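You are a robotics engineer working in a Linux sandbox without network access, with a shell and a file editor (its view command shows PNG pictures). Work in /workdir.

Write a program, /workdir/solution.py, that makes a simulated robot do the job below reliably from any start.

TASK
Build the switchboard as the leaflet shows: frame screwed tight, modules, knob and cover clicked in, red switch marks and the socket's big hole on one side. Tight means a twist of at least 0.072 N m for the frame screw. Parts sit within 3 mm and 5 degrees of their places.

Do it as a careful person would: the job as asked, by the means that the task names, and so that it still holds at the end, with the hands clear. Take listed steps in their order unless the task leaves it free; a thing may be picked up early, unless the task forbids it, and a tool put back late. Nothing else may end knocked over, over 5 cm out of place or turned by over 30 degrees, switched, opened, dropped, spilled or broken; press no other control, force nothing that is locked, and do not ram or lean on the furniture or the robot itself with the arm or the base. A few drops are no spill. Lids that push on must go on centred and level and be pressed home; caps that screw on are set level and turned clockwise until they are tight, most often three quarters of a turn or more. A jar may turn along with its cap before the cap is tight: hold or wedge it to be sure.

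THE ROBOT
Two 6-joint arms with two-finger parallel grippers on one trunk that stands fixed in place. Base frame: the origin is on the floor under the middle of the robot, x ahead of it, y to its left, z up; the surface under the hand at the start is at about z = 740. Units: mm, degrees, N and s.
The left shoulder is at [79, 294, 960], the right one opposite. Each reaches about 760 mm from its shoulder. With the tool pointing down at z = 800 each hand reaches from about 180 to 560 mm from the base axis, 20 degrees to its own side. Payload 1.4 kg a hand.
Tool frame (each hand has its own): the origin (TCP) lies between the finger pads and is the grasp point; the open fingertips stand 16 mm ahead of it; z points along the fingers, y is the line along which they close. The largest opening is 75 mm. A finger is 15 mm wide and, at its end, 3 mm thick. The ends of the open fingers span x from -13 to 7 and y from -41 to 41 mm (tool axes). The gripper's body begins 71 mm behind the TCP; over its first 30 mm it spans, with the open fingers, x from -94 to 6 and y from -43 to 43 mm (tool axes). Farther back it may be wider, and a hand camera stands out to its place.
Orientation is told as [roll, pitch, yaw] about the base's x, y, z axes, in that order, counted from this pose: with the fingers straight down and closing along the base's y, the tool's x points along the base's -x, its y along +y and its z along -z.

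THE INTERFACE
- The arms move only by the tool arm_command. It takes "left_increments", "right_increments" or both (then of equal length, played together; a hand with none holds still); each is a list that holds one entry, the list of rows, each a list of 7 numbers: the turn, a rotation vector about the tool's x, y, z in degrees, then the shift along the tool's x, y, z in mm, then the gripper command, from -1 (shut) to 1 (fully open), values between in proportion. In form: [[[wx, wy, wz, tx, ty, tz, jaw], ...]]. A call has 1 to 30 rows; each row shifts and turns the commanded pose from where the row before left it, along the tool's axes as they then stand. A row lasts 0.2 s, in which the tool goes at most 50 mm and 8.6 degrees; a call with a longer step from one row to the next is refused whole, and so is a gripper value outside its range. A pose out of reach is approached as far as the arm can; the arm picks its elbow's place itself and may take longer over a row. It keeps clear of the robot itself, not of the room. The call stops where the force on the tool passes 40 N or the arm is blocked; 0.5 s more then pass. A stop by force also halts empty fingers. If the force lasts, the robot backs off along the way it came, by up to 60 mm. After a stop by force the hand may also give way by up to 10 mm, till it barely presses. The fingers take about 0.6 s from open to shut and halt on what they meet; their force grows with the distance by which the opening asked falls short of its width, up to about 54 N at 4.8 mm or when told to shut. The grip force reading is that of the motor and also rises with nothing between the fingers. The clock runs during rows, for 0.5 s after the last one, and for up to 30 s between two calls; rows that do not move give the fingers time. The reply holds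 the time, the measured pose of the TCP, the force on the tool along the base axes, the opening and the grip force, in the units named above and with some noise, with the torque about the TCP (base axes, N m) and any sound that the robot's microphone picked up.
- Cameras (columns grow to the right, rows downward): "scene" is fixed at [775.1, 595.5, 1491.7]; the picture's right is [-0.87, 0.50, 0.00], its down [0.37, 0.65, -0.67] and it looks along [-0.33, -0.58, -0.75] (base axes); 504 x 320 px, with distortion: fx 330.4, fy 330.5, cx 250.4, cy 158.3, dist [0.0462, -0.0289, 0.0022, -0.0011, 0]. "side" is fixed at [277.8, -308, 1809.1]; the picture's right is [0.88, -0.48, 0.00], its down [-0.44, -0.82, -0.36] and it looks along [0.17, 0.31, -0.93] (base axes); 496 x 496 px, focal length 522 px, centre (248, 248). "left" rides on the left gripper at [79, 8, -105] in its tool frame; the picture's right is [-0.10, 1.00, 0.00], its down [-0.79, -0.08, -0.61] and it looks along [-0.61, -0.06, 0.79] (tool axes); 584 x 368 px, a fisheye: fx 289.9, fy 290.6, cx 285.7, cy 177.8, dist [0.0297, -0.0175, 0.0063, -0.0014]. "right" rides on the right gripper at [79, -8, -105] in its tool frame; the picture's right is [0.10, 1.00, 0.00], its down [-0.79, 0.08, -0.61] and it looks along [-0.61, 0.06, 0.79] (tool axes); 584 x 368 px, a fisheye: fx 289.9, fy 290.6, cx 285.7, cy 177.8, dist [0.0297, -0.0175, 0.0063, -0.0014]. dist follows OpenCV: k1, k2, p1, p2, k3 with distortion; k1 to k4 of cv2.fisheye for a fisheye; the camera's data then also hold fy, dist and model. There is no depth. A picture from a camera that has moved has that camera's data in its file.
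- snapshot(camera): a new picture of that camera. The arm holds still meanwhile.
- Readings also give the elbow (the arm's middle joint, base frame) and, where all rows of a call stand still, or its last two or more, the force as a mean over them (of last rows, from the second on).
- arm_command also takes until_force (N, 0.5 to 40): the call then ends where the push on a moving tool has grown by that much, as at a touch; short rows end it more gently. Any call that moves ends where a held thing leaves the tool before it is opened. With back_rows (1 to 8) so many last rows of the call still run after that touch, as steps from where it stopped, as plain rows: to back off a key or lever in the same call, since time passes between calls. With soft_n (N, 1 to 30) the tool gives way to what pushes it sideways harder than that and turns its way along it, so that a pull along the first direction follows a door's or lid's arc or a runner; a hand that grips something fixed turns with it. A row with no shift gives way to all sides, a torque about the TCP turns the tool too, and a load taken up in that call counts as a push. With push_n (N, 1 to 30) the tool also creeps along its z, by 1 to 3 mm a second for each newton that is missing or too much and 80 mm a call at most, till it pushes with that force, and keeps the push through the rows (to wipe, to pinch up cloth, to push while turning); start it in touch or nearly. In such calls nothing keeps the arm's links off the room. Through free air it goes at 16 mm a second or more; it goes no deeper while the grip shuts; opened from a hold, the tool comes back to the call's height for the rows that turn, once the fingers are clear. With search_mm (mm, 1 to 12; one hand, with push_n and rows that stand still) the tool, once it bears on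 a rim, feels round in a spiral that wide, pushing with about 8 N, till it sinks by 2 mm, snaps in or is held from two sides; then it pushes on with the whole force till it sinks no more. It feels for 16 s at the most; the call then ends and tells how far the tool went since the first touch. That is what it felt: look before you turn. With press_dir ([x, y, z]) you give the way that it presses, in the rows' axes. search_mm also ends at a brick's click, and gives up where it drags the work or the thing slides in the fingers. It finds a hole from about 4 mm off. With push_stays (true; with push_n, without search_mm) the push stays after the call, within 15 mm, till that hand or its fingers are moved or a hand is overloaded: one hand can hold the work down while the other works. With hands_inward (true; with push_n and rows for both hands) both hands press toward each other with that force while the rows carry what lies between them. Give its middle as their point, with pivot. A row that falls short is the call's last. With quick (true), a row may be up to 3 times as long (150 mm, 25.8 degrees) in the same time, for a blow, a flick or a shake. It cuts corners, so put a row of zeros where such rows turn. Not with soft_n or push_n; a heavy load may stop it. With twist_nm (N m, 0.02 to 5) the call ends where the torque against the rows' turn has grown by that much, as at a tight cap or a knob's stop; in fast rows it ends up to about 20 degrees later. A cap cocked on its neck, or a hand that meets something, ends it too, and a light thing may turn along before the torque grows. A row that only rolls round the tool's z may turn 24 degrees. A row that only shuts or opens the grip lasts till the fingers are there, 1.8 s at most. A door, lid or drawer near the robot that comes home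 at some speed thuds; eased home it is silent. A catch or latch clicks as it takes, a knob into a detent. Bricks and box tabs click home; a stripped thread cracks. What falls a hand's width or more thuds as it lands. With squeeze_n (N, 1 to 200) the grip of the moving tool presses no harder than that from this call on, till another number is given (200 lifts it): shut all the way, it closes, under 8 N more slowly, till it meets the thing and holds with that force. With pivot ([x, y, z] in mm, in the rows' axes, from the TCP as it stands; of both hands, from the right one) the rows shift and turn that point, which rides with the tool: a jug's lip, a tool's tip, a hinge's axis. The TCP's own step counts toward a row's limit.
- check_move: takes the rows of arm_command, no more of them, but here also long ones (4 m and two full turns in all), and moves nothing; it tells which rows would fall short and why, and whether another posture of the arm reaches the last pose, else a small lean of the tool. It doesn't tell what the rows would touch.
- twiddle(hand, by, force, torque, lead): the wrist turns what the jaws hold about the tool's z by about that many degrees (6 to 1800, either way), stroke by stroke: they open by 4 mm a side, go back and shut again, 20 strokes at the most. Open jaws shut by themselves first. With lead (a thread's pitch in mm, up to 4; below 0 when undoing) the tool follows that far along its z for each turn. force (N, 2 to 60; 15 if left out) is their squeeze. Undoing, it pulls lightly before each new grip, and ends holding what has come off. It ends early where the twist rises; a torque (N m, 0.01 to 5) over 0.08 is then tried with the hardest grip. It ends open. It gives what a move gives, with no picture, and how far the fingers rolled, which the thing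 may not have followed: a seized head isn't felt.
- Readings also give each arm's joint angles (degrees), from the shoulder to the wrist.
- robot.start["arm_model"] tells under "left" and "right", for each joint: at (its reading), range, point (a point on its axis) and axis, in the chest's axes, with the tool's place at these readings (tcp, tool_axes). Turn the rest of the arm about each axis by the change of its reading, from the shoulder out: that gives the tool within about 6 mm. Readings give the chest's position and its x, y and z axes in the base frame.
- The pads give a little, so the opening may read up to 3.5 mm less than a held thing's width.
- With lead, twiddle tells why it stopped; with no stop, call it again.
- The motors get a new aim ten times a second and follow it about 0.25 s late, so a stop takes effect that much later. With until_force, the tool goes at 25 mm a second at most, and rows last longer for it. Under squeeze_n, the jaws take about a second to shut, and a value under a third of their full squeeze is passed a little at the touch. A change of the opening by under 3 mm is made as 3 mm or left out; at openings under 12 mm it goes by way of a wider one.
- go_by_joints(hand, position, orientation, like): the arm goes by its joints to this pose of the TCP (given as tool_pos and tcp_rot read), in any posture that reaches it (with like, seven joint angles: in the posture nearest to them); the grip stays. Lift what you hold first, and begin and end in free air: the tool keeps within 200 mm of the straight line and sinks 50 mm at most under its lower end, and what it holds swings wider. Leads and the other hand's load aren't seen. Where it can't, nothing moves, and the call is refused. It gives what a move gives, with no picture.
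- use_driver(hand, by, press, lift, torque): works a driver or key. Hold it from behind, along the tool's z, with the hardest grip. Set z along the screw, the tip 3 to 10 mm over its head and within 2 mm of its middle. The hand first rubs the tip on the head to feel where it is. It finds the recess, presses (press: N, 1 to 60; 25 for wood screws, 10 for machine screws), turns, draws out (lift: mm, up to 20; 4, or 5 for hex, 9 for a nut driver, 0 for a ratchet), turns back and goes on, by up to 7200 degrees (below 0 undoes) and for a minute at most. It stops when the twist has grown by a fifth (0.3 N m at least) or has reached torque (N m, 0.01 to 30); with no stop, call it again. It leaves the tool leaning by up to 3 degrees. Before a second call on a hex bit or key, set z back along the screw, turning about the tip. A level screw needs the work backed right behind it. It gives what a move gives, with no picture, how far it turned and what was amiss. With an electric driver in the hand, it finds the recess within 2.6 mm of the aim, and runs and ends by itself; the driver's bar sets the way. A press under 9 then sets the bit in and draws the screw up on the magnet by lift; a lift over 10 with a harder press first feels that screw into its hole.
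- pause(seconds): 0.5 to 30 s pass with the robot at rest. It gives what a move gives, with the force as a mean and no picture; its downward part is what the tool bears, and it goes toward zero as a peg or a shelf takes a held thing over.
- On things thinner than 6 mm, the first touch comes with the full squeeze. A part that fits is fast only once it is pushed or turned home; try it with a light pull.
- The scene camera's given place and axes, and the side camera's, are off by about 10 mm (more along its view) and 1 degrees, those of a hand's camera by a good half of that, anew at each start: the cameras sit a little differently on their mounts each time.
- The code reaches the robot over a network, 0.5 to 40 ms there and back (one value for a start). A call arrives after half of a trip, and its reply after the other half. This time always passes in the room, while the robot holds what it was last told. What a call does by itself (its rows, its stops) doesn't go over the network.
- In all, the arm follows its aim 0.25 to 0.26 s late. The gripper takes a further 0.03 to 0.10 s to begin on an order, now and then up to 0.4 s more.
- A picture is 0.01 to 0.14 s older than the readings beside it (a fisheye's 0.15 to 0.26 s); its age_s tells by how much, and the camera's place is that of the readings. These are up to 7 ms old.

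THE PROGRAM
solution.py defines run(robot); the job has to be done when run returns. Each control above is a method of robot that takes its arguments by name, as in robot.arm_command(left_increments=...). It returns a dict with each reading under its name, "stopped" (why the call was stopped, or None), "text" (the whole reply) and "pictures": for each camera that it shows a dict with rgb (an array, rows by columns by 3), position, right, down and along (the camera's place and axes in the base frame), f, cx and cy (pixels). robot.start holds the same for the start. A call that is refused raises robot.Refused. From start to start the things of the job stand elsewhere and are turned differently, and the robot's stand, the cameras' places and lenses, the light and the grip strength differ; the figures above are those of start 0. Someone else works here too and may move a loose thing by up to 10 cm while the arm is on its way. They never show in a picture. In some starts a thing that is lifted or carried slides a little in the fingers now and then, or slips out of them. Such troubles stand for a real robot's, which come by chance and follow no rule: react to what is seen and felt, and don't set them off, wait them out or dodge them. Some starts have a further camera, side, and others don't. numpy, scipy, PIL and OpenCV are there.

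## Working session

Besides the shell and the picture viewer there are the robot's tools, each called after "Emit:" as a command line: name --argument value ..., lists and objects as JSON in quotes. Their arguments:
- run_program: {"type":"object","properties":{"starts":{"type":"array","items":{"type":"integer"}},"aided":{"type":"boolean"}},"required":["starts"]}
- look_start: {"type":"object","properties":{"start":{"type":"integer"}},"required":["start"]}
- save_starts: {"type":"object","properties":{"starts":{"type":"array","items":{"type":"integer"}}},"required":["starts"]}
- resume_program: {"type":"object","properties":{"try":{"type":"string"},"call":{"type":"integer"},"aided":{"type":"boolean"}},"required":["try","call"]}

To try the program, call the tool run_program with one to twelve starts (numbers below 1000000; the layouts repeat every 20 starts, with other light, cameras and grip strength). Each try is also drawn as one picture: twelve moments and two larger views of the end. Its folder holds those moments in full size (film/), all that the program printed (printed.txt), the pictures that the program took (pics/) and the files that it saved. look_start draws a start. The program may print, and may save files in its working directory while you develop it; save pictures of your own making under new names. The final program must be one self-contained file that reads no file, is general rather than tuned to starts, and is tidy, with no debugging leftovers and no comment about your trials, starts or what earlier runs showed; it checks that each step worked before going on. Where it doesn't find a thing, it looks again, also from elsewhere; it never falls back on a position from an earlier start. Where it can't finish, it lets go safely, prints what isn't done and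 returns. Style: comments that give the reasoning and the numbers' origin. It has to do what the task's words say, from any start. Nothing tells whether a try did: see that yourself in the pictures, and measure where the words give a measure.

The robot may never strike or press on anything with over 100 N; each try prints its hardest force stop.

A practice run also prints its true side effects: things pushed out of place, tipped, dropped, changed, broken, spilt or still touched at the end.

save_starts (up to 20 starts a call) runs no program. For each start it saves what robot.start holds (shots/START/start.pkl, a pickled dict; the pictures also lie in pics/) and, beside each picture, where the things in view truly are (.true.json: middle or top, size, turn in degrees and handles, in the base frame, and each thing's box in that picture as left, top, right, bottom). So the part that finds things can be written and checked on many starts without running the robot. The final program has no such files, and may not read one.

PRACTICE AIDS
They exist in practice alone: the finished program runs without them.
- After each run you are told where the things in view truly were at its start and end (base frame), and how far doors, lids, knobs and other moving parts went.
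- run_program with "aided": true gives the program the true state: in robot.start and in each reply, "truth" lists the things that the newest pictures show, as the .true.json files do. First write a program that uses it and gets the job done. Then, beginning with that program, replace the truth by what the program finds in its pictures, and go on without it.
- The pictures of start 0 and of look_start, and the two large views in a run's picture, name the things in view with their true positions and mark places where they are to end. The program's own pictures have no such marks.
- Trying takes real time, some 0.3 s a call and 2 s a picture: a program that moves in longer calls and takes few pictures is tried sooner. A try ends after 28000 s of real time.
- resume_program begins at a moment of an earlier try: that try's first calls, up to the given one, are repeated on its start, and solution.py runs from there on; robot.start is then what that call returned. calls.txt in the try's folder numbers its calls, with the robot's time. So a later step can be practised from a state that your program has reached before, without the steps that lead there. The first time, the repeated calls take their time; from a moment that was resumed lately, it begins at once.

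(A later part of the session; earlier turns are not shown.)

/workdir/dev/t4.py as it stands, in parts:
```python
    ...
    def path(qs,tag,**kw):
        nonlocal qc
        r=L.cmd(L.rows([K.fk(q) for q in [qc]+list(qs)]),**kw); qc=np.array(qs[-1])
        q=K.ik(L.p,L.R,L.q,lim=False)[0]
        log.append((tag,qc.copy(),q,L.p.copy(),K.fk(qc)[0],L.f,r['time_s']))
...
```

```bash
cd /workdir; ls dev runs; cat dev/kin.py dev/base2.py dev/t4.py dev/a4.py
```

```text
dev:
a4.py
base.py
base2.py
c1.py
cams.pkl
d1.py
d2.py
dims.pkl
e1.py
f1.py
f2.py
f3.py
f4.py
fingers.pkl
fit.py
kin.py
mont.py
parts.py
show.py
t1.py
t2.py
t3.py
t4.py
vis.py
w1.py
w2.py
z1.py
zoom.py

runs:
002_start0
003_start0
004_start0
004_start1
004_start2
005_start3
import numpy as np, pickle
from scipy.spatial.transform import Rotation as Rot
R0 = np.diag([-1.0, 1.0, -1.0])
def rpy_to_R(rpy):
    return Rot.from_euler('xyz', rpy, degrees=True).as_matrix() @ R0
def R_to_rpy(R):
    return Rot.from_matrix(R @ R0.T).as_euler('xyz', degrees=True)
def rod(a, t):
    x,y,z=a; c,s=np.cos(t),np.sin(t); C=1-c
    return np.array([[c+x*x*C,x*y*C-z*s,x*z*C+y*s],[y*x*C+z*s,c+y*y*C,y*z*C-x*s],[z*x*C-y*s,z*y*C+x*s,c+z*z*C]])
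J=[0,1,3,4,5,6]
class Kin:
    def __init__(s, start, name):
        m=start['arm_model'][name]
        s.chest=np.array(start['chest position'])
        s.q0=np.array(m['at'])[J]; s.rng=np.array(m['range'])[J]
        s.pt=np.array(m['point'])[J]+s.chest; s.ax=np.array(m['axis'])[J]
        s.ax/=np.linalg.norm(s.ax,axis=1)[:,None]
        s.tcp=np.array(m['tcp'])+s.chest
        s.R=Rot.from_matrix(np.array(m['tool_axes']).T).as_matrix()
    def fk(s,q,full=False):
        R=np.eye(3); t=np.zeros(3); P=[];A=[]
        for i in range(6):
            P.append(R@s.pt[i]+t); A.append(R@s.ax[i])
            Ri=rod(s.ax[i],np.radians(q[i]-s.q0[i]))
            t=t+R@(s.pt[i]-Ri@s.pt[i]); R=R@Ri
        p=R@s.tcp+t
        if full: return p,R@s.R,np.array(P),np.array(A)
        return p,R@s.R
    def jac(s,q):
        p,R,P,A=s.fk(q,True)
        return p,R,np.vstack([np.cross(A,p-P).T,A.T])
    def ik(s,p,R,q=None,it=60,lim=True):
        q=np.array([0,50,50,60,90,0.]) if q is None else np.array(q,float)
        for _ in range(it):
            pc,Rc,Jm=s.jac(q)
            e=np.r_[p-pc,200*Rot.from_matrix(R@Rc.T).as_rotvec()]
            if np.linalg.norm(e)<0.02: break
            Jm[3:]*=200
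            dq=np.degrees(Jm.T@np.linalg.solve(Jm@Jm.T+25*np.eye(6),e))
            dq*=min(1,20/np.abs(dq).max())
            q=q+dq
            if lim: q=np.clip(q,s.rng[:,0],s.rng[:,1])
        return q,np.linalg.norm(e)
    def margin(s,q):
        return np.minimum(q-s.rng[:,0],s.rng[:,1]-q).min()
import cv2, time
np.set_printoptions(precision=1,suppress=True,linewidth=200)
class Arm:
    def __init__(s, robot, name):
        s.robot, s.name = robot, name
        s.kin=Kin(robot.start,name)
        s.jaw = 1.0
        s.take(robot.start)
    def take(s, r):
        s.r = r
        s.p = np.array(r[s.name + '_tool_pos'], float)
        s.R = rpy_to_R(r[s.name + '_tcp_rot'])
        s.q = np.array(r[s.name + '_joint angles'])[J]
        s.f = np.array(r[s.name + '_force'])
        s.w = r[s.name+'_grip_width']
        return r
    def rows(s, poses):
        out=[]
        for (p0,Ra),(p1,Rb) in zip(poses,poses[1:]):
            out.append([float(x) for x in list(np.degrees(Rot.from_matrix(Ra.T@Rb).as_rotvec()))+list(Ra.T@(p1-p0))+[s.jaw]])
        return out
    def line(s,p1,Rb,step=40,turn=8):
        p0,Ra=s.p,s.R
        rv = Rot.from_matrix(Ra.T @ Rb).as_rotvec()
        n = max(1, int(np.ceil(np.linalg.norm(p1 - p0) / step)), int(np.ceil(np.degrees(np.linalg.norm(rv)) / turn)))
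        return [(p0+(p1-p0)*k/n,Ra@Rot.from_rotvec(rv*k/n).as_matrix()) for k in range(n+1)]
    def cmd(s, rows, **kw):
        return s.take(s.robot.arm_command(**{s.name + '_increments': [rows]}, **kw))
    def move(s, p, R, **kw):
        p=np.array(p,float)
        poses=s.line(p,R,step=kw.pop('step', 40))
        q=s.q
        for pp,RR in poses[1:]:
            q,e=s.kin.ik(pp,RR,q)
            if e>1: 
                print('UNREACH',s.name,p,R_to_rpy(R),pp,e); return None
        rows = s.rows(poses)
        for i in range(0, len(rows), 30):
            r = s.cmd(rows[i:i + 30], **kw)
        return r
    def grip(s,w,**kw):
        s.jaw=float(np.clip(w/37.5-1,-1,1))
        return s.cmd([[0,0,0,0,0,0,s.jaw]]*4,**kw)
def run(robot):
    import os
    print(os.getcwd(), os.path.exists('/workdir/dev/dims.pkl'), os.cpu_count())
    L = Arm(robot, 'left'); K=L.kin; t0=time.time()
    log=[]
    qc=K.ik(L.p,L.R,L.q)[0]
    def path(qs,tag,**kw):
        nonlocal qc
        r=L.cmd(L.rows([K.fk(q) for q in [qc]+list(qs)]),**kw); qc=np.array(qs[-1])
        q=K.ik(L.p,L.R,L.q,lim=False)[0]
        log.append((tag,qc.copy(),q,L.p.copy(),K.fk(qc)[0],L.f,r['time_s']))
    q1=K.ik(np.array([470,0,850.]),rpy_to_R([0,-30,0]),L.q)[0]
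    path([qc+(q1-qc)*k/12 for k in range(1,13)],'go')
    for j in range(6):
        st=0.08 if j<3 else 0.15
        for sg,n in ((1,9),(-1,14),(1,9)):
            for k in range(n): path([qc+sg*st*np.eye(6)[j]],'step%d'%j)
    rng=np.random.default_rng(0)
    for mode in ('plain','slow','dith1','dith2'):
        for k in range(12):
            qt=q1+rng.uniform(-2,2,6)
            amp=np.array([.6,.6,.6,.9,.9,.9])*[1,1,1,1,1,1]
            if mode=='plain': path([qt],mode)
            elif mode=='slow': path([qc+(qt-qc)*k/10 for k in range(1,11)],mode)
            elif mode=='dith1': path([qt]+[qt+amp*(-1)**k*(1-k/10) for k in range(11)],mode)
            else: path([qt]+[qt+amp*(-1)**(k//2)*(1-(k//2)/10) for k in range(21)],mode)
    pickle.dump(log,open('log.pkl','wb')); print(time.time()-t0, len(log))
import pickle,numpy as np,glob
np.set_printoptions(precision=2,suppress=True,linewidth=220)
log=pickle.load(open(sorted(glob.glob('runs/*_start3/log.pkl'))[-1],'rb'))
for j in range(6):
    L=[l for l in log if l[0]=='step%d'%j]
    print(j,np.array([l[2][j]-l[1][j] for l in L]))
for m in ('plain','slow','dith1','dith2'):
    L=[l for l in log if l[0]==m]
    e=np.array([l[2]-l[1] for l in L]); p=np.array([l[3]-l[4] for l in L])
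    print(m,e.mean(0),e.std(0),p.mean(0),p.std(0),L[-1][6]-L[-2][6])
```

```bash
cd /workdir; cat dev/vis.py dev/fit.py
```

```text
import numpy as np, cv2
from scipy.spatial.transform import Rotation as Rot

def rod(a, t):
    x,y,z=a; c,s=np.cos(t),np.sin(t); C=1-c
    return np.array([[c+x*x*C,x*y*C-z*s,x*z*C+y*s],[y*x*C+z*s,c+y*y*C,y*z*C-x*s],[z*x*C-y*s,z*y*C+x*s,c+z*z*C]])
def expm(v):
    t=np.linalg.norm(v)
    return np.eye(3) if t<1e-12 else rod(np.asarray(v)/t,t)
def logm(R): return Rot.from_matrix(R).as_rotvec()
def pose(p=(0,0,0),R=None):
    T=np.eye(4); T[:3,3]=p
    if R is not None: T[:3,:3]=R
    return T
def inv(T): return pose(-T[:3,:3].T@T[:3,3],T[:3,:3].T)
def apply(T,X): return np.asarray(X)@T[:3,:3].T+T[:3,3]
def Rz(d): return rod((0,0,1),np.radians(d))
def Ry(d): return rod((0,1,0),np.radians(d))
def Rx(d): return rod((1,0,0),np.radians(d))
R0 = np.diag([-1.0, 1.0, -1.0])
def rpy_to_R(rpy): return Rot.from_euler('xyz', rpy, degrees=True).as_matrix() @ R0
def delta(A,B):
    "shift mm, turn deg of A from B, outer axes"
    return np.r_[A[:3,3]-B[:3,3],np.degrees(logm(A[:3,:3]@B[:3,:3].T))]

class Pic:
    def __init__(s,d):
        s.rgb=d['rgb']; s.h,s.w=s.rgb.shape[:2]
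        s.f=np.array([d['f'],d.get('fy',d['f'])]); s.c=np.array([d['cx'],d['cy']])
        s.model=d.get('model'); s.k=np.array(d.get('dist',np.zeros(5)),float)
        s.read=pose(d['position'],Rot.from_matrix(np.c_[d['right'],d['down'],d['along']]).as_matrix())
        s.T=s.read.copy()
        s.img=cv2.GaussianBlur(s.rgb.astype(np.float32),(0,0),0.6)
    def pix(s,C):
        x,y,z=C[...,0],C[...,1],C[...,2]; k=s.k
        if s.model=='fisheye':
            r=np.hypot(x,y)+1e-9; t=np.arctan2(r,z); t2=np.minimum(t*t,2.0)
            g=t*(1+t2*(k[0]+t2*(k[1]+t2*(k[2]+t2*k[3]))))/r
            u=np.stack([x*g,y*g],-1)
        else:
            z=np.maximum(z,1e-3); x,y=x/z,y/z; r2=np.minimum(x*x+y*y,1.5)
            g=1+r2*(k[0]+r2*(k[1]+r2*k[4]))
            u=np.stack([x*g+2*k[2]*x*y+k[3]*(r2+2*x*x),y*g+k[2]*(r2+2*y*y)+2*k[3]*x*y],-1)
        return u*s.f+s.c
    def project(s,X,T=None):
        T=s.T if T is None else T
        return s.pix((np.asarray(X,float)-T[:3,3])@T[:3,:3])
    def dirs(s,u):
        u=np.asarray(u,float).reshape(-1,2); K=np.array([[s.f[0],0,s.c[0]],[0,s.f[1],s.c[1]],[0,0,1]])
        if s.model=='fisheye':
            m=(u-s.c)/s.f; rd=np.linalg.norm(m,axis=1)+1e-12; t=rd.copy(); k=s.k
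            for _ in range(5):
                t2=t*t; t=rd/(1+t2*(k[0]+t2*(k[1]+t2*(k[2]+t2*k[3]))))
            return np.c_[m*(np.sin(t)/rd)[:,None],np.cos(t)]
        m=cv2.undistortPoints(u[:,None],K,s.k)[:,0]; d=np.c_[m,np.ones(len(m))]
        return d/np.linalg.norm(d,axis=1)[:,None]
    def rays(s,u): return s.dirs(u)@s.T[:3,:3].T
    def on_level(s,u,z):
        d=s.rays(u); o=s.T[:3,3]
        return o+d*((z-o[2])/d[:,2])[:,None]
    def sample(s,img,u):
        sh=u.shape[:-1]; u=u.reshape(-1,2); h,w=img.shape[:2]
        x=np.clip(u[:,0],0,w-1.001); y=np.clip(u[:,1],0,h-1.001)
        i=x.astype(int); j=y.astype(int); a=(x-i); b=(y-j)
        if img.ndim==3: a=a[:,None]; b=b[:,None]
        v=(img[j,i]*(1-a)+img[j,i+1]*a)*(1-b)+(img[j+1,i]*(1-a)+img[j+1,i+1]*a)*b
        return v.reshape(sh+img.shape[2:])
def tool_read(r,arm): return pose(r[arm+'_tool_pos'],rpy_to_R(r[arm+'_tcp_rot']))

def nominal(arm):
    sg=1 if arm=='left' else -1
    R=Rot.from_matrix(np.c_[[-0.0975*sg,0.9952,0],[-0.787,-0.077*sg,-0.6123],[-0.6094,-0.0597*sg,0.7907]]).as_matrix()
    return pose([79.0,7.6*sg,-104.9],R)
def profiles(pic,u,n,reach,img=None):
    "colour gradient (per px) across an edge, at half-pixel steps"
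    t=np.arange(-reach-1,reach+1.25,0.5)
    tg=n[:,::-1]*[1,-1]
    U=u[:,None]+t[None,:,None]*n[:,None]
    img=pic.img if img is None else img
    pr=sum(pic.sample(img,U+k*tg[:,None]) for k in (-1,0,1))/3
    return t[1:-1],pr[:,2:]-pr[:,:-2]
def peaks(t,g,keep=4):
    "sub-pixel places and heights of the highest maxima of each row"
    a,b,c=g[:,:-2],g[:,1:-1],g[:,2:]
    hgt=np.where((b>a)&(b>=c)&(b>0),b,0)
    at=t[1:-1]+0.25*(a-c)/np.minimum(a-2*b+c,-1e-6)
    k=np.argsort(-hgt,1)[:,:keep]
    hgt=np.take_along_axis(hgt,k,1)
    return np.where(hgt>0,np.take_along_axis(at,k,1),0),hgt
from vis import *
from scipy.spatial import ConvexHull

COLOURS=dict(table=(170,162,135),board=(122,110,102),teal=(85,165,152),dark=(66,64,68),white=(225,220,212),grey=(152,150,154),
             red=(200,48,40),yellow=(228,182,45),wood=(190,135,80),hole=(20,20,22),steel=(150,145,135),core=(45,45,52),hand=(60,60,64))
MAT=list(COLOURS); RGB=np.array([COLOURS[m] for m in MAT],float)
MIX=np.array([[.35,.45,.2],[1,-1,0],[.4,.4,-.8]],np.float32)

class Shape:
    def __init__(s,boxes=(),cyls=(),step=1.5):
        "boxes: (mat, cx, cy, sx, sy, z0, z1); cyls: (mat, cx, cy, diameter, z0, z1)"
        b=np.array([x[1:7] for x in boxes],float).reshape(-1,6)
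        s.lo=np.c_[b[:,:2]-b[:,2:4]/2,b[:,4]]; s.hi=np.c_[b[:,:2]+b[:,2:4]/2,b[:,5]]
        s.cyl=np.array([x[1:] for x in cyls],float).reshape(-1,5); s.cyl[:,2]/=2
        s.mat=np.array([MAT.index(x[0]) for x in list(boxes)+list(cyls)])
        c=s.cyl
        s.min=np.vstack([s.lo,np.c_[c[:,:2]-c[:,2:3],c[:,3]]]).min(0); s.max=np.vstack([s.hi,np.c_[c[:,:2]+c[:,2:3],c[:,4]]]).max(0)
        X=[];D=[];ID=[]; I=np.eye(3)
        for k,(lo,hi) in enumerate(zip(s.lo,s.hi)):
            for a in range(3):
                n=int((hi[a]-lo[a]-1)/step)
                if n<1: continue
                i,j=(a+1)%3,(a+2)%3
                for si in (0,1):
                    for sj in (0,1):
                        P=np.zeros((n,3)); P[:,a]=lo[a]+0.5+(np.arange(n)+.5)/n*(hi[a]-lo[a]-1)
                        P[:,i]=(lo,hi)[si][i]; P[:,j]=(lo,hi)[sj][j]
                        ni,nj=(2*si-1)*I[i]*.05,(2*sj-1)*I[j]*.05
                        m1,m2,m3=s.inside(P+ni-nj),s.inside(P-ni+nj),s.inside(P+ni+nj)
                        flat=(m3<0)&(((m1==s.mat[k])&(m2<0))|((m2==s.mat[k])&(m1<0)))
                        keep=~flat&~((m1>=0)&(m2>=0)&(m3>=0))
                        X.append(P[keep]); D.append(np.tile(I[a],(keep.sum(),1))); ID+=[k*12+a*4+si*2+sj]*keep.sum()
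        for k,(x,y,r,z0,z1) in enumerate(c):
            t=np.linspace(0,2*np.pi,max(12,int(2*np.pi*r/step)),endpoint=False)
            for m,z in enumerate((z1,z0) if z1-z0>0.5 else (z1,)):
                X.append(np.c_[x+r*np.cos(t),y+r*np.sin(t),0*t+z]); D.append(np.c_[-np.sin(t),np.cos(t),0*t]); ID+=[1000+k*4+m]*len(t)
        s.X=np.vstack(X); s.D=np.vstack(D); s.ID=np.array(ID); s.step=step
    def inside(s,P):
        c=s.cyl
        a=((P[:,None]>s.lo)&(P[:,None]<s.hi)).all(2)
        b=(np.linalg.norm(P[:,None,:2]-c[:,:2],axis=2)<c[:,2])&(P[:,2:]>c[:,3])&(P[:,2:]<c[:,4])
        m=np.c_[a,b]
        return np.where(m.any(1),s.mat[m.argmax(1)],-1)
    def edges(s,eye):
        X=[s.X];D=[s.D];ID=[s.ID]
        for k,(x,y,r,z0,z1) in enumerate(s.cyl):
            v=eye[:2]-[x,y]; d=np.linalg.norm(v); z=np.arange(z0+0.7,z1-0.5,s.step)
            if d>r and len(z):
                for sg in (-1,1):
                    a=np.arctan2(v[1],v[0])+sg*np.arccos(r/d)
                    X.append(np.c_[0*z+x+r*np.cos(a),0*z+y+r*np.sin(a),z]); D.append(np.tile([0,0,1.],(len(z),1))); ID.append(np.full(len(z),1002+k*4))
        return np.vstack(X),np.vstack(D),np.concatenate(ID)
    def hit(s,o,d):
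        "distance, material, face (0 x,1 y,2 z,3 round)"
        n=len(d); dist=np.full(n,np.inf); mat=np.zeros(n,int); face=np.zeros(n,int)
        d=np.where(np.abs(d)<1e-9,1e-9,d); di=1/d
        a,b=(s.min-o)*di,(s.max-o)*di
        far=np.maximum(a,b).min(1)
        k=np.flatnonzero((np.minimum(a,b).max(1)<=far)&(far>0))
        if not len(k): return dist,mat,face
        d,di=d[k],di[k]
        a,b=(s.lo-o)*di[:,None],(s.hi-o)*di[:,None]
        nr=np.minimum(a,b); t=nr.max(2); F=nr.argmax(2)
        t=np.where((t<=np.maximum(a,b).min(2))&(t>0),t,np.inf)
        if len(s.cyl):
            c=s.cyl; e=o[:2]-c[:,:2]
            A=(d[:,:2]**2).sum(1)[:,None]; B=d[:,:2]@e.T; disc=B*B-A*((e*e).sum(1)-c[:,2]**2)
            rt=np.sqrt(np.maximum(disc,0)); t0,t1=(-B-rt)/A,(-B+rt)/A
            za,zb=(c[:,3]-o[2])*di[:,2:],(c[:,4]-o[2])*di[:,2:]
            zn=np.minimum(za,zb); tc=np.maximum(t0,zn)
            tc=np.where((disc>0)&(tc<=np.minimum(t1,np.maximum(za,zb)))&(tc>0),tc,np.inf)
            t=np.c_[t,tc]; F=np.c_[F,np.where(zn>t0,2,3)]
        j=t.argmin(1); r=np.arange(len(k))
        dist[k]=t[r,j]; mat[k]=s.mat[j]; face[k]=F[r,j]
        return dist,mat,face

class Body:
    def __init__(s,name,shape,T): s.name,s.shape,s.T=name,shape,T

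FINGER=ConvexHull([(x,y,z) for x,y,z in [(8,-.8,17.5),(8,3.6,16.5),(-8.5,-.8,14),(-8.5,3.6,14),(8,8.8,-12),(8,-.8,-12),(-30,8.8,-12),(-30,-.8,-12)]]).equations
FINGER2=ConvexHull([(8,8.8,-12),(8,-.8,-12),(-30,8.8,-12),(-30,-.8,-12),(8,25,-50),(8,27,-72),(8,-.8,-72),(-84,1,-72),(-84,27,-72),(-64,25,-50)]).equations
PALM=ConvexHull([(x,y,z) for x in (9,-94) for y in (-52,52) for z in (-62.5,-100)]).equations
def hand_hit(T,w,o,d):
    o=apply(inv(T),o); d=d@T[:3,:3]; best=np.full(len(d),np.inf)
    for H,sg,off in ((FINGER,1,w/2),(FINGER,-1,w/2),(FINGER2,1,w/2),(FINGER2,-1,w/2),(PALM,1,0)):
        m=np.array([1,sg,1]); den=(d*m)@H[:,:3].T; t=-(H[:,:3]@(o*m-[0,off,0])+H[:,3])/np.where(np.abs(den)<1e-9,1e-9,den)
        t0=np.where(den<0,t,-np.inf).max(1); t1=np.where(den>0,t,np.inf).min(1)
        best=np.where((t0<=t1)&(t0>0),np.minimum(best,t0),best)
    return best
def cast(pic,scene,d):
    o=pic.T[:3,3]; n=len(d)
    dist=np.full(n,np.inf); mat=np.zeros(n,int); face=np.full(n,2); who=np.full(n,-1)
    for i,b in enumerate(scene):
        t,m,f=b.shape.hit(apply(inv(b.T),o),d@b.T[:3,:3]); k=t<dist
        dist[k],mat[k],face[k],who[k]=t[k],m[k],f[k],i
    if getattr(pic,'mount',None) is not None:
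        t=hand_hit(pic.T@inv(pic.mount),pic.width,o,d); k=t<dist
        dist[k],mat[k],who[k]=t[k],MAT.index('hand'),-2
    return dist,mat,face,who

class Edges:
    "the edge points of one body that one picture should show"
    def __init__(s,pic,body,scene,gap=2.5,most=700):
        s.pic,s.body=pic,body
        o=pic.T[:3,3]; X,D,ID=body.shape.edges(apply(inv(body.T),o))
        W=apply(body.T,X); u=pic.project(W); v=pic.project(W+0.1*D@body.T[:3,:3].T)-u
        ln=np.linalg.norm(v,axis=1)+1e-9
        ok=(u>4).all(1)&(u<[pic.w-5,pic.h-5]).all(1)&((W-o)@pic.T[:3,2]>10)
        if pic.model=='fisheye': ok&=np.linalg.norm(u-pic.c,axis=1)<295
        ok&=np.diff(np.floor(np.r_[0,np.cumsum(np.minimum(1,ln*10*body.shape.step/gap))]))>0
        k=np.flatnonzero(ok); d=W[k]-o; r=np.linalg.norm(d,axis=1)
        k=k[cast(pic,scene,d/r[:,None])[0]>r-0.4]
        if len(k)>most: k=k[np.linspace(0,len(k)-1,most).astype(int)]
        n=(v[k]/ln[k,None])[:,::-1]*[1,-1]; u=u[k]
        (da,ma,fa,wa),(db,mb,fb,wb)=[cast(pic,scene,pic.rays(u+sg*0.9*n)) for sg in (1,-1)]
        ok=(wa!=-2)&(wb!=-2)&((ma!=mb)|(fa!=fb))
        shade=lambda m,f: RGB[m]*np.where(f==2,1,0.72)[:,None]
        want=(shade(ma,fa)-shade(mb,fb))@MIX.T; size=np.linalg.norm(want,axis=1)+1e-9
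        s.signed=((ma!=mb)&(size>22)&(ma!=MAT.index('steel'))&(mb!=MAT.index('steel')))[ok]
        s.want=(want/size[:,None])[ok]
        s.X,s.ID,s.u,s.n=X[k][ok],ID[k][ok],u[ok],n[ok]
    def search(s,reach):
        t,g=profiles(s.pic,s.u,s.n,reach,s.pic.mix)
        g=np.where(s.signed[:,None],np.einsum('ntc,nc->nt',g,s.want),np.linalg.norm(g,axis=2))
        s.at,h=peaks(t,g)
        h=np.maximum(h-s.pic.grain,0)
        s.h=h/(h+4)
    def offsets(s): return ((s.pic.project(apply(s.body.T,s.X))-s.u)*s.n).sum(1)
    def match(s,sig):
        e=s.at-s.offsets()[:,None]; w=s.h*np.exp(-e*e/(2*sig*sig)); W=w.sum(1)
        return (w*e).sum(1)/(W+1e-12),W
    def jac(s):
        W=apply(s.body.T,s.X); u=s.pic.project(W)
        g=np.stack([((s.pic.project(W+0.01*e)-u)*s.n).sum(1) for e in np.eye(3)],1)/0.01
        out=[]
        for T,sg in ((s.body.T,1),(s.pic.T,-1)):
            gl=g@T[:3,:3]; out.append(sg*np.c_[gl,np.cross(apply(inv(T),W),gl)*np.pi/180])
        return out

def moved(T,v): return T@pose(v[:3],expm(np.radians(v[3:])))
def local(T0,T):
    D=inv(T0)@T; return np.r_[D[:3,3],np.degrees(logm(D[:3,:3]))]
def solve(edges,free,sigs,noise=0.8):
    "free: list of (thing, prior pose, prior information 6x6)"
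    n=6*len(free); slot={id(f[0]):6*i for i,f in enumerate(free)}
    for sig in sigs:
        H=np.zeros((n,n)); b=np.zeros(n)
        for i,(th,T0,L) in enumerate(free):
            k=slice(6*i,6*i+6); H[k,k]=L; b[k]=-L@local(T0,th.T)
        for e in edges:
            if not len(e.X): continue
            r,W=e.match(sig); W=W/(W+0.15)/max(noise,sig*0.7)**2
            J=np.zeros((len(r),n))
            for th,j in zip((e.body,e.pic),e.jac()):
                if id(th) in slot: J[:,slot[id(th)]:slot[id(th)]+6]=j
            H+=J.T@(J*W[:,None]); b+=J.T@(W*r)
        dx=np.linalg.solve(H,b)
        for i,f in enumerate(free): f[0].T=moved(f[0].T,dx[6*i:6*i+6])
    return H
def info(*sig): return np.diag(1/np.array(sig,float)**2)
def prep(P):
    P.mix=P.img@MIX.T
    d=np.linalg.norm(P.mix[::2,2::2]-P.mix[::2,:-2:2],axis=2)
    P.grain=0.5*float(np.median(d))
    return P
def rough(edges,thing,L,n=3000,blur=2.5,seed=0):
    "best few poses of thing out of random ones drawn from its prior"
    rng=np.random.default_rng(seed); C=np.linalg.cholesky(np.linalg.inv(L))
    parts=[]
    for e in edges:
        k=np.flatnonzero(e.signed)
        if not len(k): continue
        k=k[::max(1,sum(x.signed.sum() for x in edges)//250)]
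        J=e.jac()[0 if thing is e.body else 1][k]
        t=np.arange(-60,60.5); U=e.u[k,None]+t[:,None]*e.n[k,None]
        pr=np.einsum('ntc,nc->nt',e.pic.sample(cv2.GaussianBlur(e.pic.mix,(0,0),blur*0.6),U),e.want[k])
        b=int(round(blur)); g=np.tanh((np.roll(pr,-b,1)-np.roll(pr,b,1))/35); g[:,:b]=g[:,-b:]=0
        parts.append((J,g))
    J=np.vstack([p[0] for p in parts]); g=np.vstack([p[1] for p in parts]); r=np.arange(len(J))
    V=rng.standard_normal((n,6))@C.T
    for shrink in (0.35,0.2,0.12,0.07,0):
        sc=g[r,np.clip(np.rint(V@J.T)+60,0,120).astype(int)].mean(1)-0.003*np.einsum('ni,ij,nj->n',V,L,V)
        top=V[np.argsort(-sc)[:n//30]]
        V=np.repeat(top,30,0)+shrink*rng.standard_normal((30*len(top),6))@C.T; V[::30]=top
    return moved(thing.T,top[0]),sc.max()
def overlay(pic,edges,sc=2,box=None,gamma=0.8,sig=1.0):
    from PIL import Image,ImageDraw
    x0,y0,x1,y1=box or (0,0,pic.w,pic.h)
    a=(255*(pic.rgb[y0:y1,x0:x1]/255.)**gamma).astype(np.uint8)
    im=Image.fromarray(cv2.resize(a,None,fx=sc,fy=sc,interpolation=cv2.INTER_CUBIC)); d=ImageDraw.Draw(im)
    for e in edges:
        if not len(e.X): continue
        W=e.match(sig)[1] if hasattr(e,'at') else np.ones(len(e.X))
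        for (x,y),w in zip((pic.project(apply(e.body.T,e.X))-[x0,y0]+.5)*sc-.5,W):
            d.rectangle((x-.5,y-.5,x+.5,y+.5),fill=(0,0,255) if w>0.2 else (255,0,0))
    return im.rotate(180) if pic.model=='fisheye' else im
```

```bash
cd /workdir; sed -i "s|path(\[qc+(q1-qc)\*k/12 for k in range(1,13)\],'go')|path([qc+(q1-qc)*k/30 for k in range(1,31)],'go')|" dev/t4.py; grep -n "'go'" dev/t4.py; cat dev/kin.py dev/base2.py dev/t4.py > solution.py; cat dev/e1.py dev/f4.py dev/parts.py
```

```text
13:    path([qc+(q1-qc)*k/30 for k in range(1,31)],'go')
from vis import *
from kin import Kin,J
import pickle
np.set_printoptions(precision=2,suppress=True,linewidth=200)
V,M=pickle.load(open('fingers.pkl','rb'))
C=pickle.load(open('cams.pkl','rb'))
for s in range(3):
  st=pickle.load(open(f'../shots/{s}/start.pkl','rb'))
  for a in ('left','right'):
    K=Kin(st,a); A=[];y=[];ids=[];A2=[]; d2=[]
    for ss,i,aa,r,T,tool,q in C:
        if ss!=s or aa!=a or q<0.55 or i in (1,2,3,24,25,26): continue
        qq=np.array(r[a+'_joint angles'])[J]
        p,R,Jm=K.jac(qq); Jm=Jm.copy(); Jm[:3]*=np.pi/180
        d=delta(T@inv(M[(s,a)]),tool); y.append(d); ids.append(i)
        d2.append(delta(tool,tool_read(r,a)))
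        Tl=np.block([[R,np.zeros((3,3))],[np.zeros((3,3)),R]])
        b=p-[60,300 if a=='left' else -300,920]
        B=np.eye(6); B[:3,3:]=-np.array([[0,-b[2],b[1]],[b[2],0,-b[0]],[-b[1],b[0],0]])*np.pi/180
        _,_,P,Ax=K.fk(qq,True)
        grav=np.array([np.cross(p-P[j],[0,0,-1])@Ax[j] for j in range(6)])/400
        A.append(np.c_[Jm,Tl,B,(Jm*grav)[:,1:4]])
    A=np.array(A);y=np.array(y); w=np.array([1,1,1,4,4,4.])
    for name,sg in (('joints',[3]*6+[1e-3]*15),('all',[3]*6+[2,2,2,1,1,1]+[3,3,3,.5,.5,.5]+[1]*3)):
        Aw=(A*w[:,None]).reshape(-1,A.shape[2]); x=np.linalg.solve(Aw.T@Aw/.5**2+np.diag(1/np.array(sg)**2),Aw.T@(y*w).ravel()/.5**2)
        res=y-A@x
        print(s,a,name,x[:6] if name=='joints' else x,'rms',np.sqrt((res**2).mean(0)))
    if s==0 and a=='right':
        for i,r_ in zip(ids,res): print('   ',i,r_)
    print('   cam-tool read',np.mean(d2,0),np.std(d2,0))
from vis import *
import pickle
np.set_printoptions(precision=2,suppress=True,linewidth=200)
data=[]
for s in range(20):
    st=pickle.load(open(f'../shots/{s}/start.pkl','rb'))
    for a in ('left','right'): data.append(((s,a),st[a+'_grip_width'],Pic(st['pictures'][a])))
for s in range(3):
    log=pickle.load(open(f'../runs/004_start{s}/log.pkl','rb'))
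    for i in (0,1,2,4,16,17,20,23,24,25,27,37,39):
        l=log[i]; data.append(((s,l['cam']),l['r'][l['cam']+'_grip_width'],Pic(l['pic'])))
V0=dict(tI=(5,0,16),tO=(6.5,2.2,15),O1=(7,6.5,-13.5),F1=(-8,0,12),F2=(-50,2,-35),A2=(7,21.8,-51),B2=(7,21.8,-51),B1=(7,6.5,-13.5),G2=(-50,2,-35),tB=(6.5,2.2,15),RK=(7,-28,-65),R1=(7,-2,-65))
names=list(V0); V=np.array([V0[n] for n in names],float); Vi=V.copy()
# (finger, from, to, samples, t0, t1, only when wider than)
E=[(-1,'F2','F1',20,.0,.95,20),(1,'G2','F1',20,.0,.95,20),(-1,'F1','tI',4,.15,.85,20),(1,'F1','tI',4,.15,.85,20),(-1,'tI','tO',2,.3,.7,-1),(1,'tI','tB',2,.3,.7,-1),
(-1,'tO','O1',14,.08,.9,-1),(1,'tB','B1',14,.08,.9,-1),(-1,'O1','A2',20,.05,.9,-1),(1,'B1','B2',20,.05,.9,-1),(-1,'RK','R1',8,.05,.5,70)]
def samples(V,w,arm):
    X=[];D=[];S=[]
    for sg,a,b,n,t0,t1,wm in E:
        if w<wm: continue
        A,B=V[names.index(a)],V[names.index(b)]
        m=sg*(1 if arm=='right' else -1)
        t=np.linspace(t0,t1,n)[:,None]
        X.append((A+t*(B-A)+[0,w/2,0])*[1,m,1]); D.append(np.tile((B-A)*[1,m,1]/np.linalg.norm(B-A),(n,1))); S+= [m]*n
    return np.vstack(X),np.vstack(D),np.array(S)
keys=sorted({d[0] for d in data}); M={k:np.zeros(6) for k in keys}
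def mount(k,v): 
    N=nominal(k[1]); return pose(N[:3,3]+v[:3],expm(np.radians(v[3:]))@N[:3,:3])
def geom(P,T,X,D,S):
    u=P.project(X,T); d=P.project(X+0.1*D,T)-u; d/=np.linalg.norm(d,axis=1)[:,None]
    return u,d[:,::-1]*[1,-1]*S[:,None]
for k,w,P in data: P.lum=P.img.mean(2)
# coarse
for k in keys:
    G=np.stack(np.meshgrid(*[np.arange(-10,10.1,1)]*3),-1).reshape(-1,3); sc=np.zeros(len(G))
    for kk,w,P in data:
        if kk!=k: continue
        X,D,S=samples(V,w,k[1]); T=nominal(k[1]); u,n=geom(P,T,X,D,S)
        U=P.project(X[None]-G[:,None],T); b=cv2.GaussianBlur(P.lum,(0,0),1.5)
        sc+=np.tanh((P.sample(b,U+2*n)-P.sample(b,U-2*n))/30).mean(1)
    M[k][:3]=G[sc.argmax()]
print(np.array([M[k][:3] for k in keys]).mean(0))
for it,sig in enumerate([3,3,2,2,1.5,1.5,1,1,1,1,.7,.7,.7,.7,.7,.7]):
    nv=V.size; n=nv+6*len(keys); H=np.zeros((n,n)); b=np.zeros(n); res=[]
    for k,w,P in data:
        X,D,S=samples(V,w,k[1]); T=mount(k,M[k]); u,nr=geom(P,T,X,D,S)
        t,g=profiles(P,u,nr,8,P.lum); at,h=peaks(t,g)
        wk=h/(h+8)*np.exp(-at**2/2/sig**2); W=wk.sum(1); r=(wk*at).sum(1)/(W+1e-9); W=W/(W+0.1)
        Jm=np.zeros((len(X),n))
        for j in range(nv):
            V2=V.copy(); V2.flat[j]+=0.01; Jm[:,j]=((P.project(samples(V2,w,k[1])[0],T)-u)*nr).sum(1)/0.01
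        o=nv+6*keys.index(k)
        for j in range(6):
            Jm[:,o+j]=((P.project(X,mount(k,M[k]+0.01*np.eye(6)[j]))-u)*nr).sum(1)/0.01
        H+=Jm.T@(Jm*W[:,None])/0.5**2; b+=Jm.T@(W*r)/0.5**2; res.append(np.c_[r,W])
    pw=np.r_[np.full(nv,1/4.**2),np.tile(1/np.array([4.5,3,5.5,.45,.45,.45])**2,len(keys))]
    pw[2]=pw[5]=1/0.3**2 if 0 else pw[2]
    x=np.r_[(V-Vi).ravel(),np.concatenate([M[k] for k in keys])]
    dx=np.linalg.solve(H+np.diag(pw),b-pw*x)
    V+=dx[:nv].reshape(V.shape)
    for i,k in enumerate(keys): M[k]=M[k]+dx[nv+6*i:nv+6*i+6]
    if it==15: print([ (k,round(w),round(float(np.sqrt((r[:,0]**2*r[:,1]).sum()/r[:,1].sum())),2)) for (k,w,P),r in list(zip(data,res))[38:53]])
    res=np.vstack(res); print(sig,np.sqrt((res[:,0]**2*res[:,1]).sum()/res[:,1].sum()),res[:,1].mean())
for n_,v in zip(names,V): print(n_,v)
A=np.array([M[k] for k in keys]); print(A.mean(0),A.std(0)); print(keys[:6]); print(A[:6])
pickle.dump((dict(zip(names,V)),{k:mount(k,M[k]) for k in keys}),open('fingers.pkl','wb'))
from zoom import *; from show import sheet
ims=[]
for i in (44,43,52,49):
    k,w,P=data[i]; im=zoom(P.rgb,(160,130,400,260),4,0.8,0); d=ImageDraw.Draw(im)
    for x,y in (P.project(samples(V,w,k[1])[0],mount(k,M[k]))-[160,130]+.5)*4: d.ellipse((x-1.5,y-1.5,x+.5,y+.5),fill=(255,0,0))
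    ims.append(im)
sheet(ims,'../m.png',2)
from fit import *
def sym(f): return [f(a) for a in (-1,1)]
def sym2(f): return [f(a,b) for a in (-1,1) for b in (-1,1)]
HOLE=147.
CASE=Shape([('teal',0,0,72,324,0,3)]+sym(lambda a:('teal',a*34.5,0,3,324,0,40))+sym(lambda a:('teal',0,a*160.5,72,3,0,40))+sym2(lambda a,b:('teal',a*26,b*151,14,16,0,30)),
   sym(lambda a:('teal',0,a*HOLE,14,0,30))+sym(lambda a:('hole',0,a*HOLE,5,30,30.05)))
RIBS=[112.5-25*k for k in range(7)]+[-87.5]
FRAME=Shape(sym(lambda a:('dark',a*26.75,0,8.5,314,0,10))+sym(lambda a:('dark',0,a*146.5,62,21,0,10))+[('dark',0,y,46,3,0,10) for y in RIBS],sym(lambda a:('hole',0,a*HOLE,5.5,10,10.05)))
COVER=Shape(sym(lambda a:('teal',a*33,0,14,332,0,11))+sym(lambda a:('teal',0,a*152.25,80,27.5,0,11)))
def module(mat,w=24,boxes=(),cyls=()): return Shape([('core',0,0,44,w-3,0,21),(mat,0,0,50,w,21,31)]+list(boxes),cyls,1.0)
SH=dict(case=CASE,frame=FRAME,cover=COVER,
 fuse=module('dark',cyls=[('dark',0,0,15,31,34)]),indicator=module('red',cyls=[('red',0,0,15,31,33)]),bell=module('yellow',cyls=[('yellow',0,0,15,31,34)]),
 switch=module('white',boxes=[('white',0,0,42,20,31,33.5),('red',15.5,0,6,13,33.5,33.6)]),
 dimmer=module('grey',49,cyls=[('steel',0,0,6,31,41)]),socket=module('white',49,cyls=[('hole',12,0,8,31,31.05)]+sym(lambda a:('hole',-9,a*10,6,31,31.05))),
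 knob=Shape([],[('white',0,0,28,0,16)],1.0),screw=Shape([],[('steel',0,0,5,0,18),('steel',0,0,9,18,22)],0.7),
 board=Shape([('board',0,0,340,760,-8,0)],step=3))
def true_scene():
    L=[('board',570,-75,748),('case',470,-75,748),('frame',575,-75,758),('cover',680,-75,758),('fuse',460,145,748),('bell',460,205,748),('indicator',460,265,748),
       ('switch',550,145,748),('switch',550,205,748),('switch',550,265,748),('switch',640,205,748),('dimmer',460,-310,748),('socket',460,-395,748),('knob',545,-310,748),('screw',625,-305,748),('screw',625,-345,748)]
    return [Body(n,SH[n],pose(p)) for n,*p in L]
```

Emit:
run_program --starts '[3]' --aided true

```text
start 3: the program crashed; ended at 148 s after 195 calls; force stops 0; side effects: none; picture: runs/006_start3/film.png
truly, at the start (base frame, mm): module frame middle [575.0, -75.0, 763.0], turned -90.0 degrees; fuse module middle [460.0, 145.0, 765.0], turned -90.0 degrees; indicator module middle [460.0, 265.0, 765.0], turned -90.0 degrees; switch module middle [550.0, 145.0, 765.0], turned -90.0 degrees; switch module middle [550.0, 205.0, 765.0], turned -90.0 degrees; switch module middle [550.0, 265.0, 765.0], turned -90.0 degrees; switch module middle [640.0, 205.0, 765.0], turned -90.0 degrees; bell module middle [460.0, 205.0, 765.0], turned -90.0 degrees; dimmer module middle [460.0, -310.0, 768.0], turned -90.0 degrees; socket module middle [460.0, -395.0, 763.0], turned -90.0 degrees; dimmer knob middle [545.0, -310.0, 756.0], turned -90.0 degrees; cover plate middle [680.0, -75.0, 763.0], turned -90.0 degrees; switchboard case middle [470.0, -75.0, 768.0], turned -90.0 degrees; switchboard board middle [570.0, -75.0, 749.0], turned -90.0 degrees; yellow t-shirt middle [549.0, 492.0,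 772.0], its own corners (two of the hem, then the upper outer ends) [[545.0, 571.0, 741.0], [553.0, 499.0, 741.0], [451.0, 443.0, 741.0], [626.0, 547.0, 741.0]], the middle of its top edge [526.0, 408.0, 745.0], 20% lying open
truly, at the end (base frame, mm): module frame middle [575.0, -75.0, 763.0], turned -90.0 degrees; fuse module middle [460.0, 145.0, 765.0], turned -90.0 degrees; indicator module middle [460.0, 265.0, 765.0], turned -90.0 degrees; switch module middle [550.0, 145.0, 765.0], turned -90.0 degrees; switch module middle [550.0, 205.0, 765.0], turned -90.0 degrees; switch module middle [550.0, 265.0, 765.0], turned -90.0 degrees; switch module middle [640.0, 205.0, 765.0], turned -90.0 degrees; bell module middle [460.0, 205.0, 765.0], turned -90.0 degrees; dimmer module middle [460.0, -310.0, 768.0], turned -90.0 degrees; socket module middle [460.0, -395.0, 763.0], turned -90.0 degrees; dimmer knob middle [545.0, -310.0, 756.0], turned -90.0 degrees; cover plate middle [680.0, -75.0, 763.0], turned -90.0 degrees; switchboard case middle [470.0, -75.0, 768.0], turned -90.0 degrees; switchboard board middle [570.0, -75.0, 749.0], turned -90.0 degrees; switchboard leaflet middle [858.0, 142.0, 873.0], turned -88.0 degrees; cross screwdriver middle [620.0, -410.0, 763.0], turned -180.0 degrees
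/workdir/runs/006_start3 True 2
Traceback (most recent call last):
  File "solution.py", line 112, in run
    if mode=='plain': path([qt],mode)
                      ~~~~^^^^^^^^^^^
  File "solution.py", line 98, in path
    r=L.cmd(L.rows([K.fk(q) for q in [qc]+list(qs)]),**kw); qc=np.array(qs[-1])
  File "solution.py", line 74, in cmd
    return s.take(s.robot.arm_command(**{s.name + '_increments': [rows]}, **kw))
                  ~~~~~~~~~~~~~~~~~~~^^^^^^^^^^^^^^^^^^^^^^^^^^^^^^^^^^^^^^^^^^
Refused: row 1 steps farther than a row can; nothing moved
```

```bash
cd /workdir; python3 - <<'E'
s=open('dev/t4.py').read()
s=s.replace("""            if mode=='plain': path([qt],mode)
""","""            go=[qc+(qt-qc)*k/3 for k in range(1,4)]
            if mode=='plain': path(go,mode)
""").replace("path([qt]+[","path(go+[")
open('dev/t4.py','w').write(s)
E
cat dev/kin.py dev/base2.py dev/t4.py > solution.py
```

```text
(no output)
```

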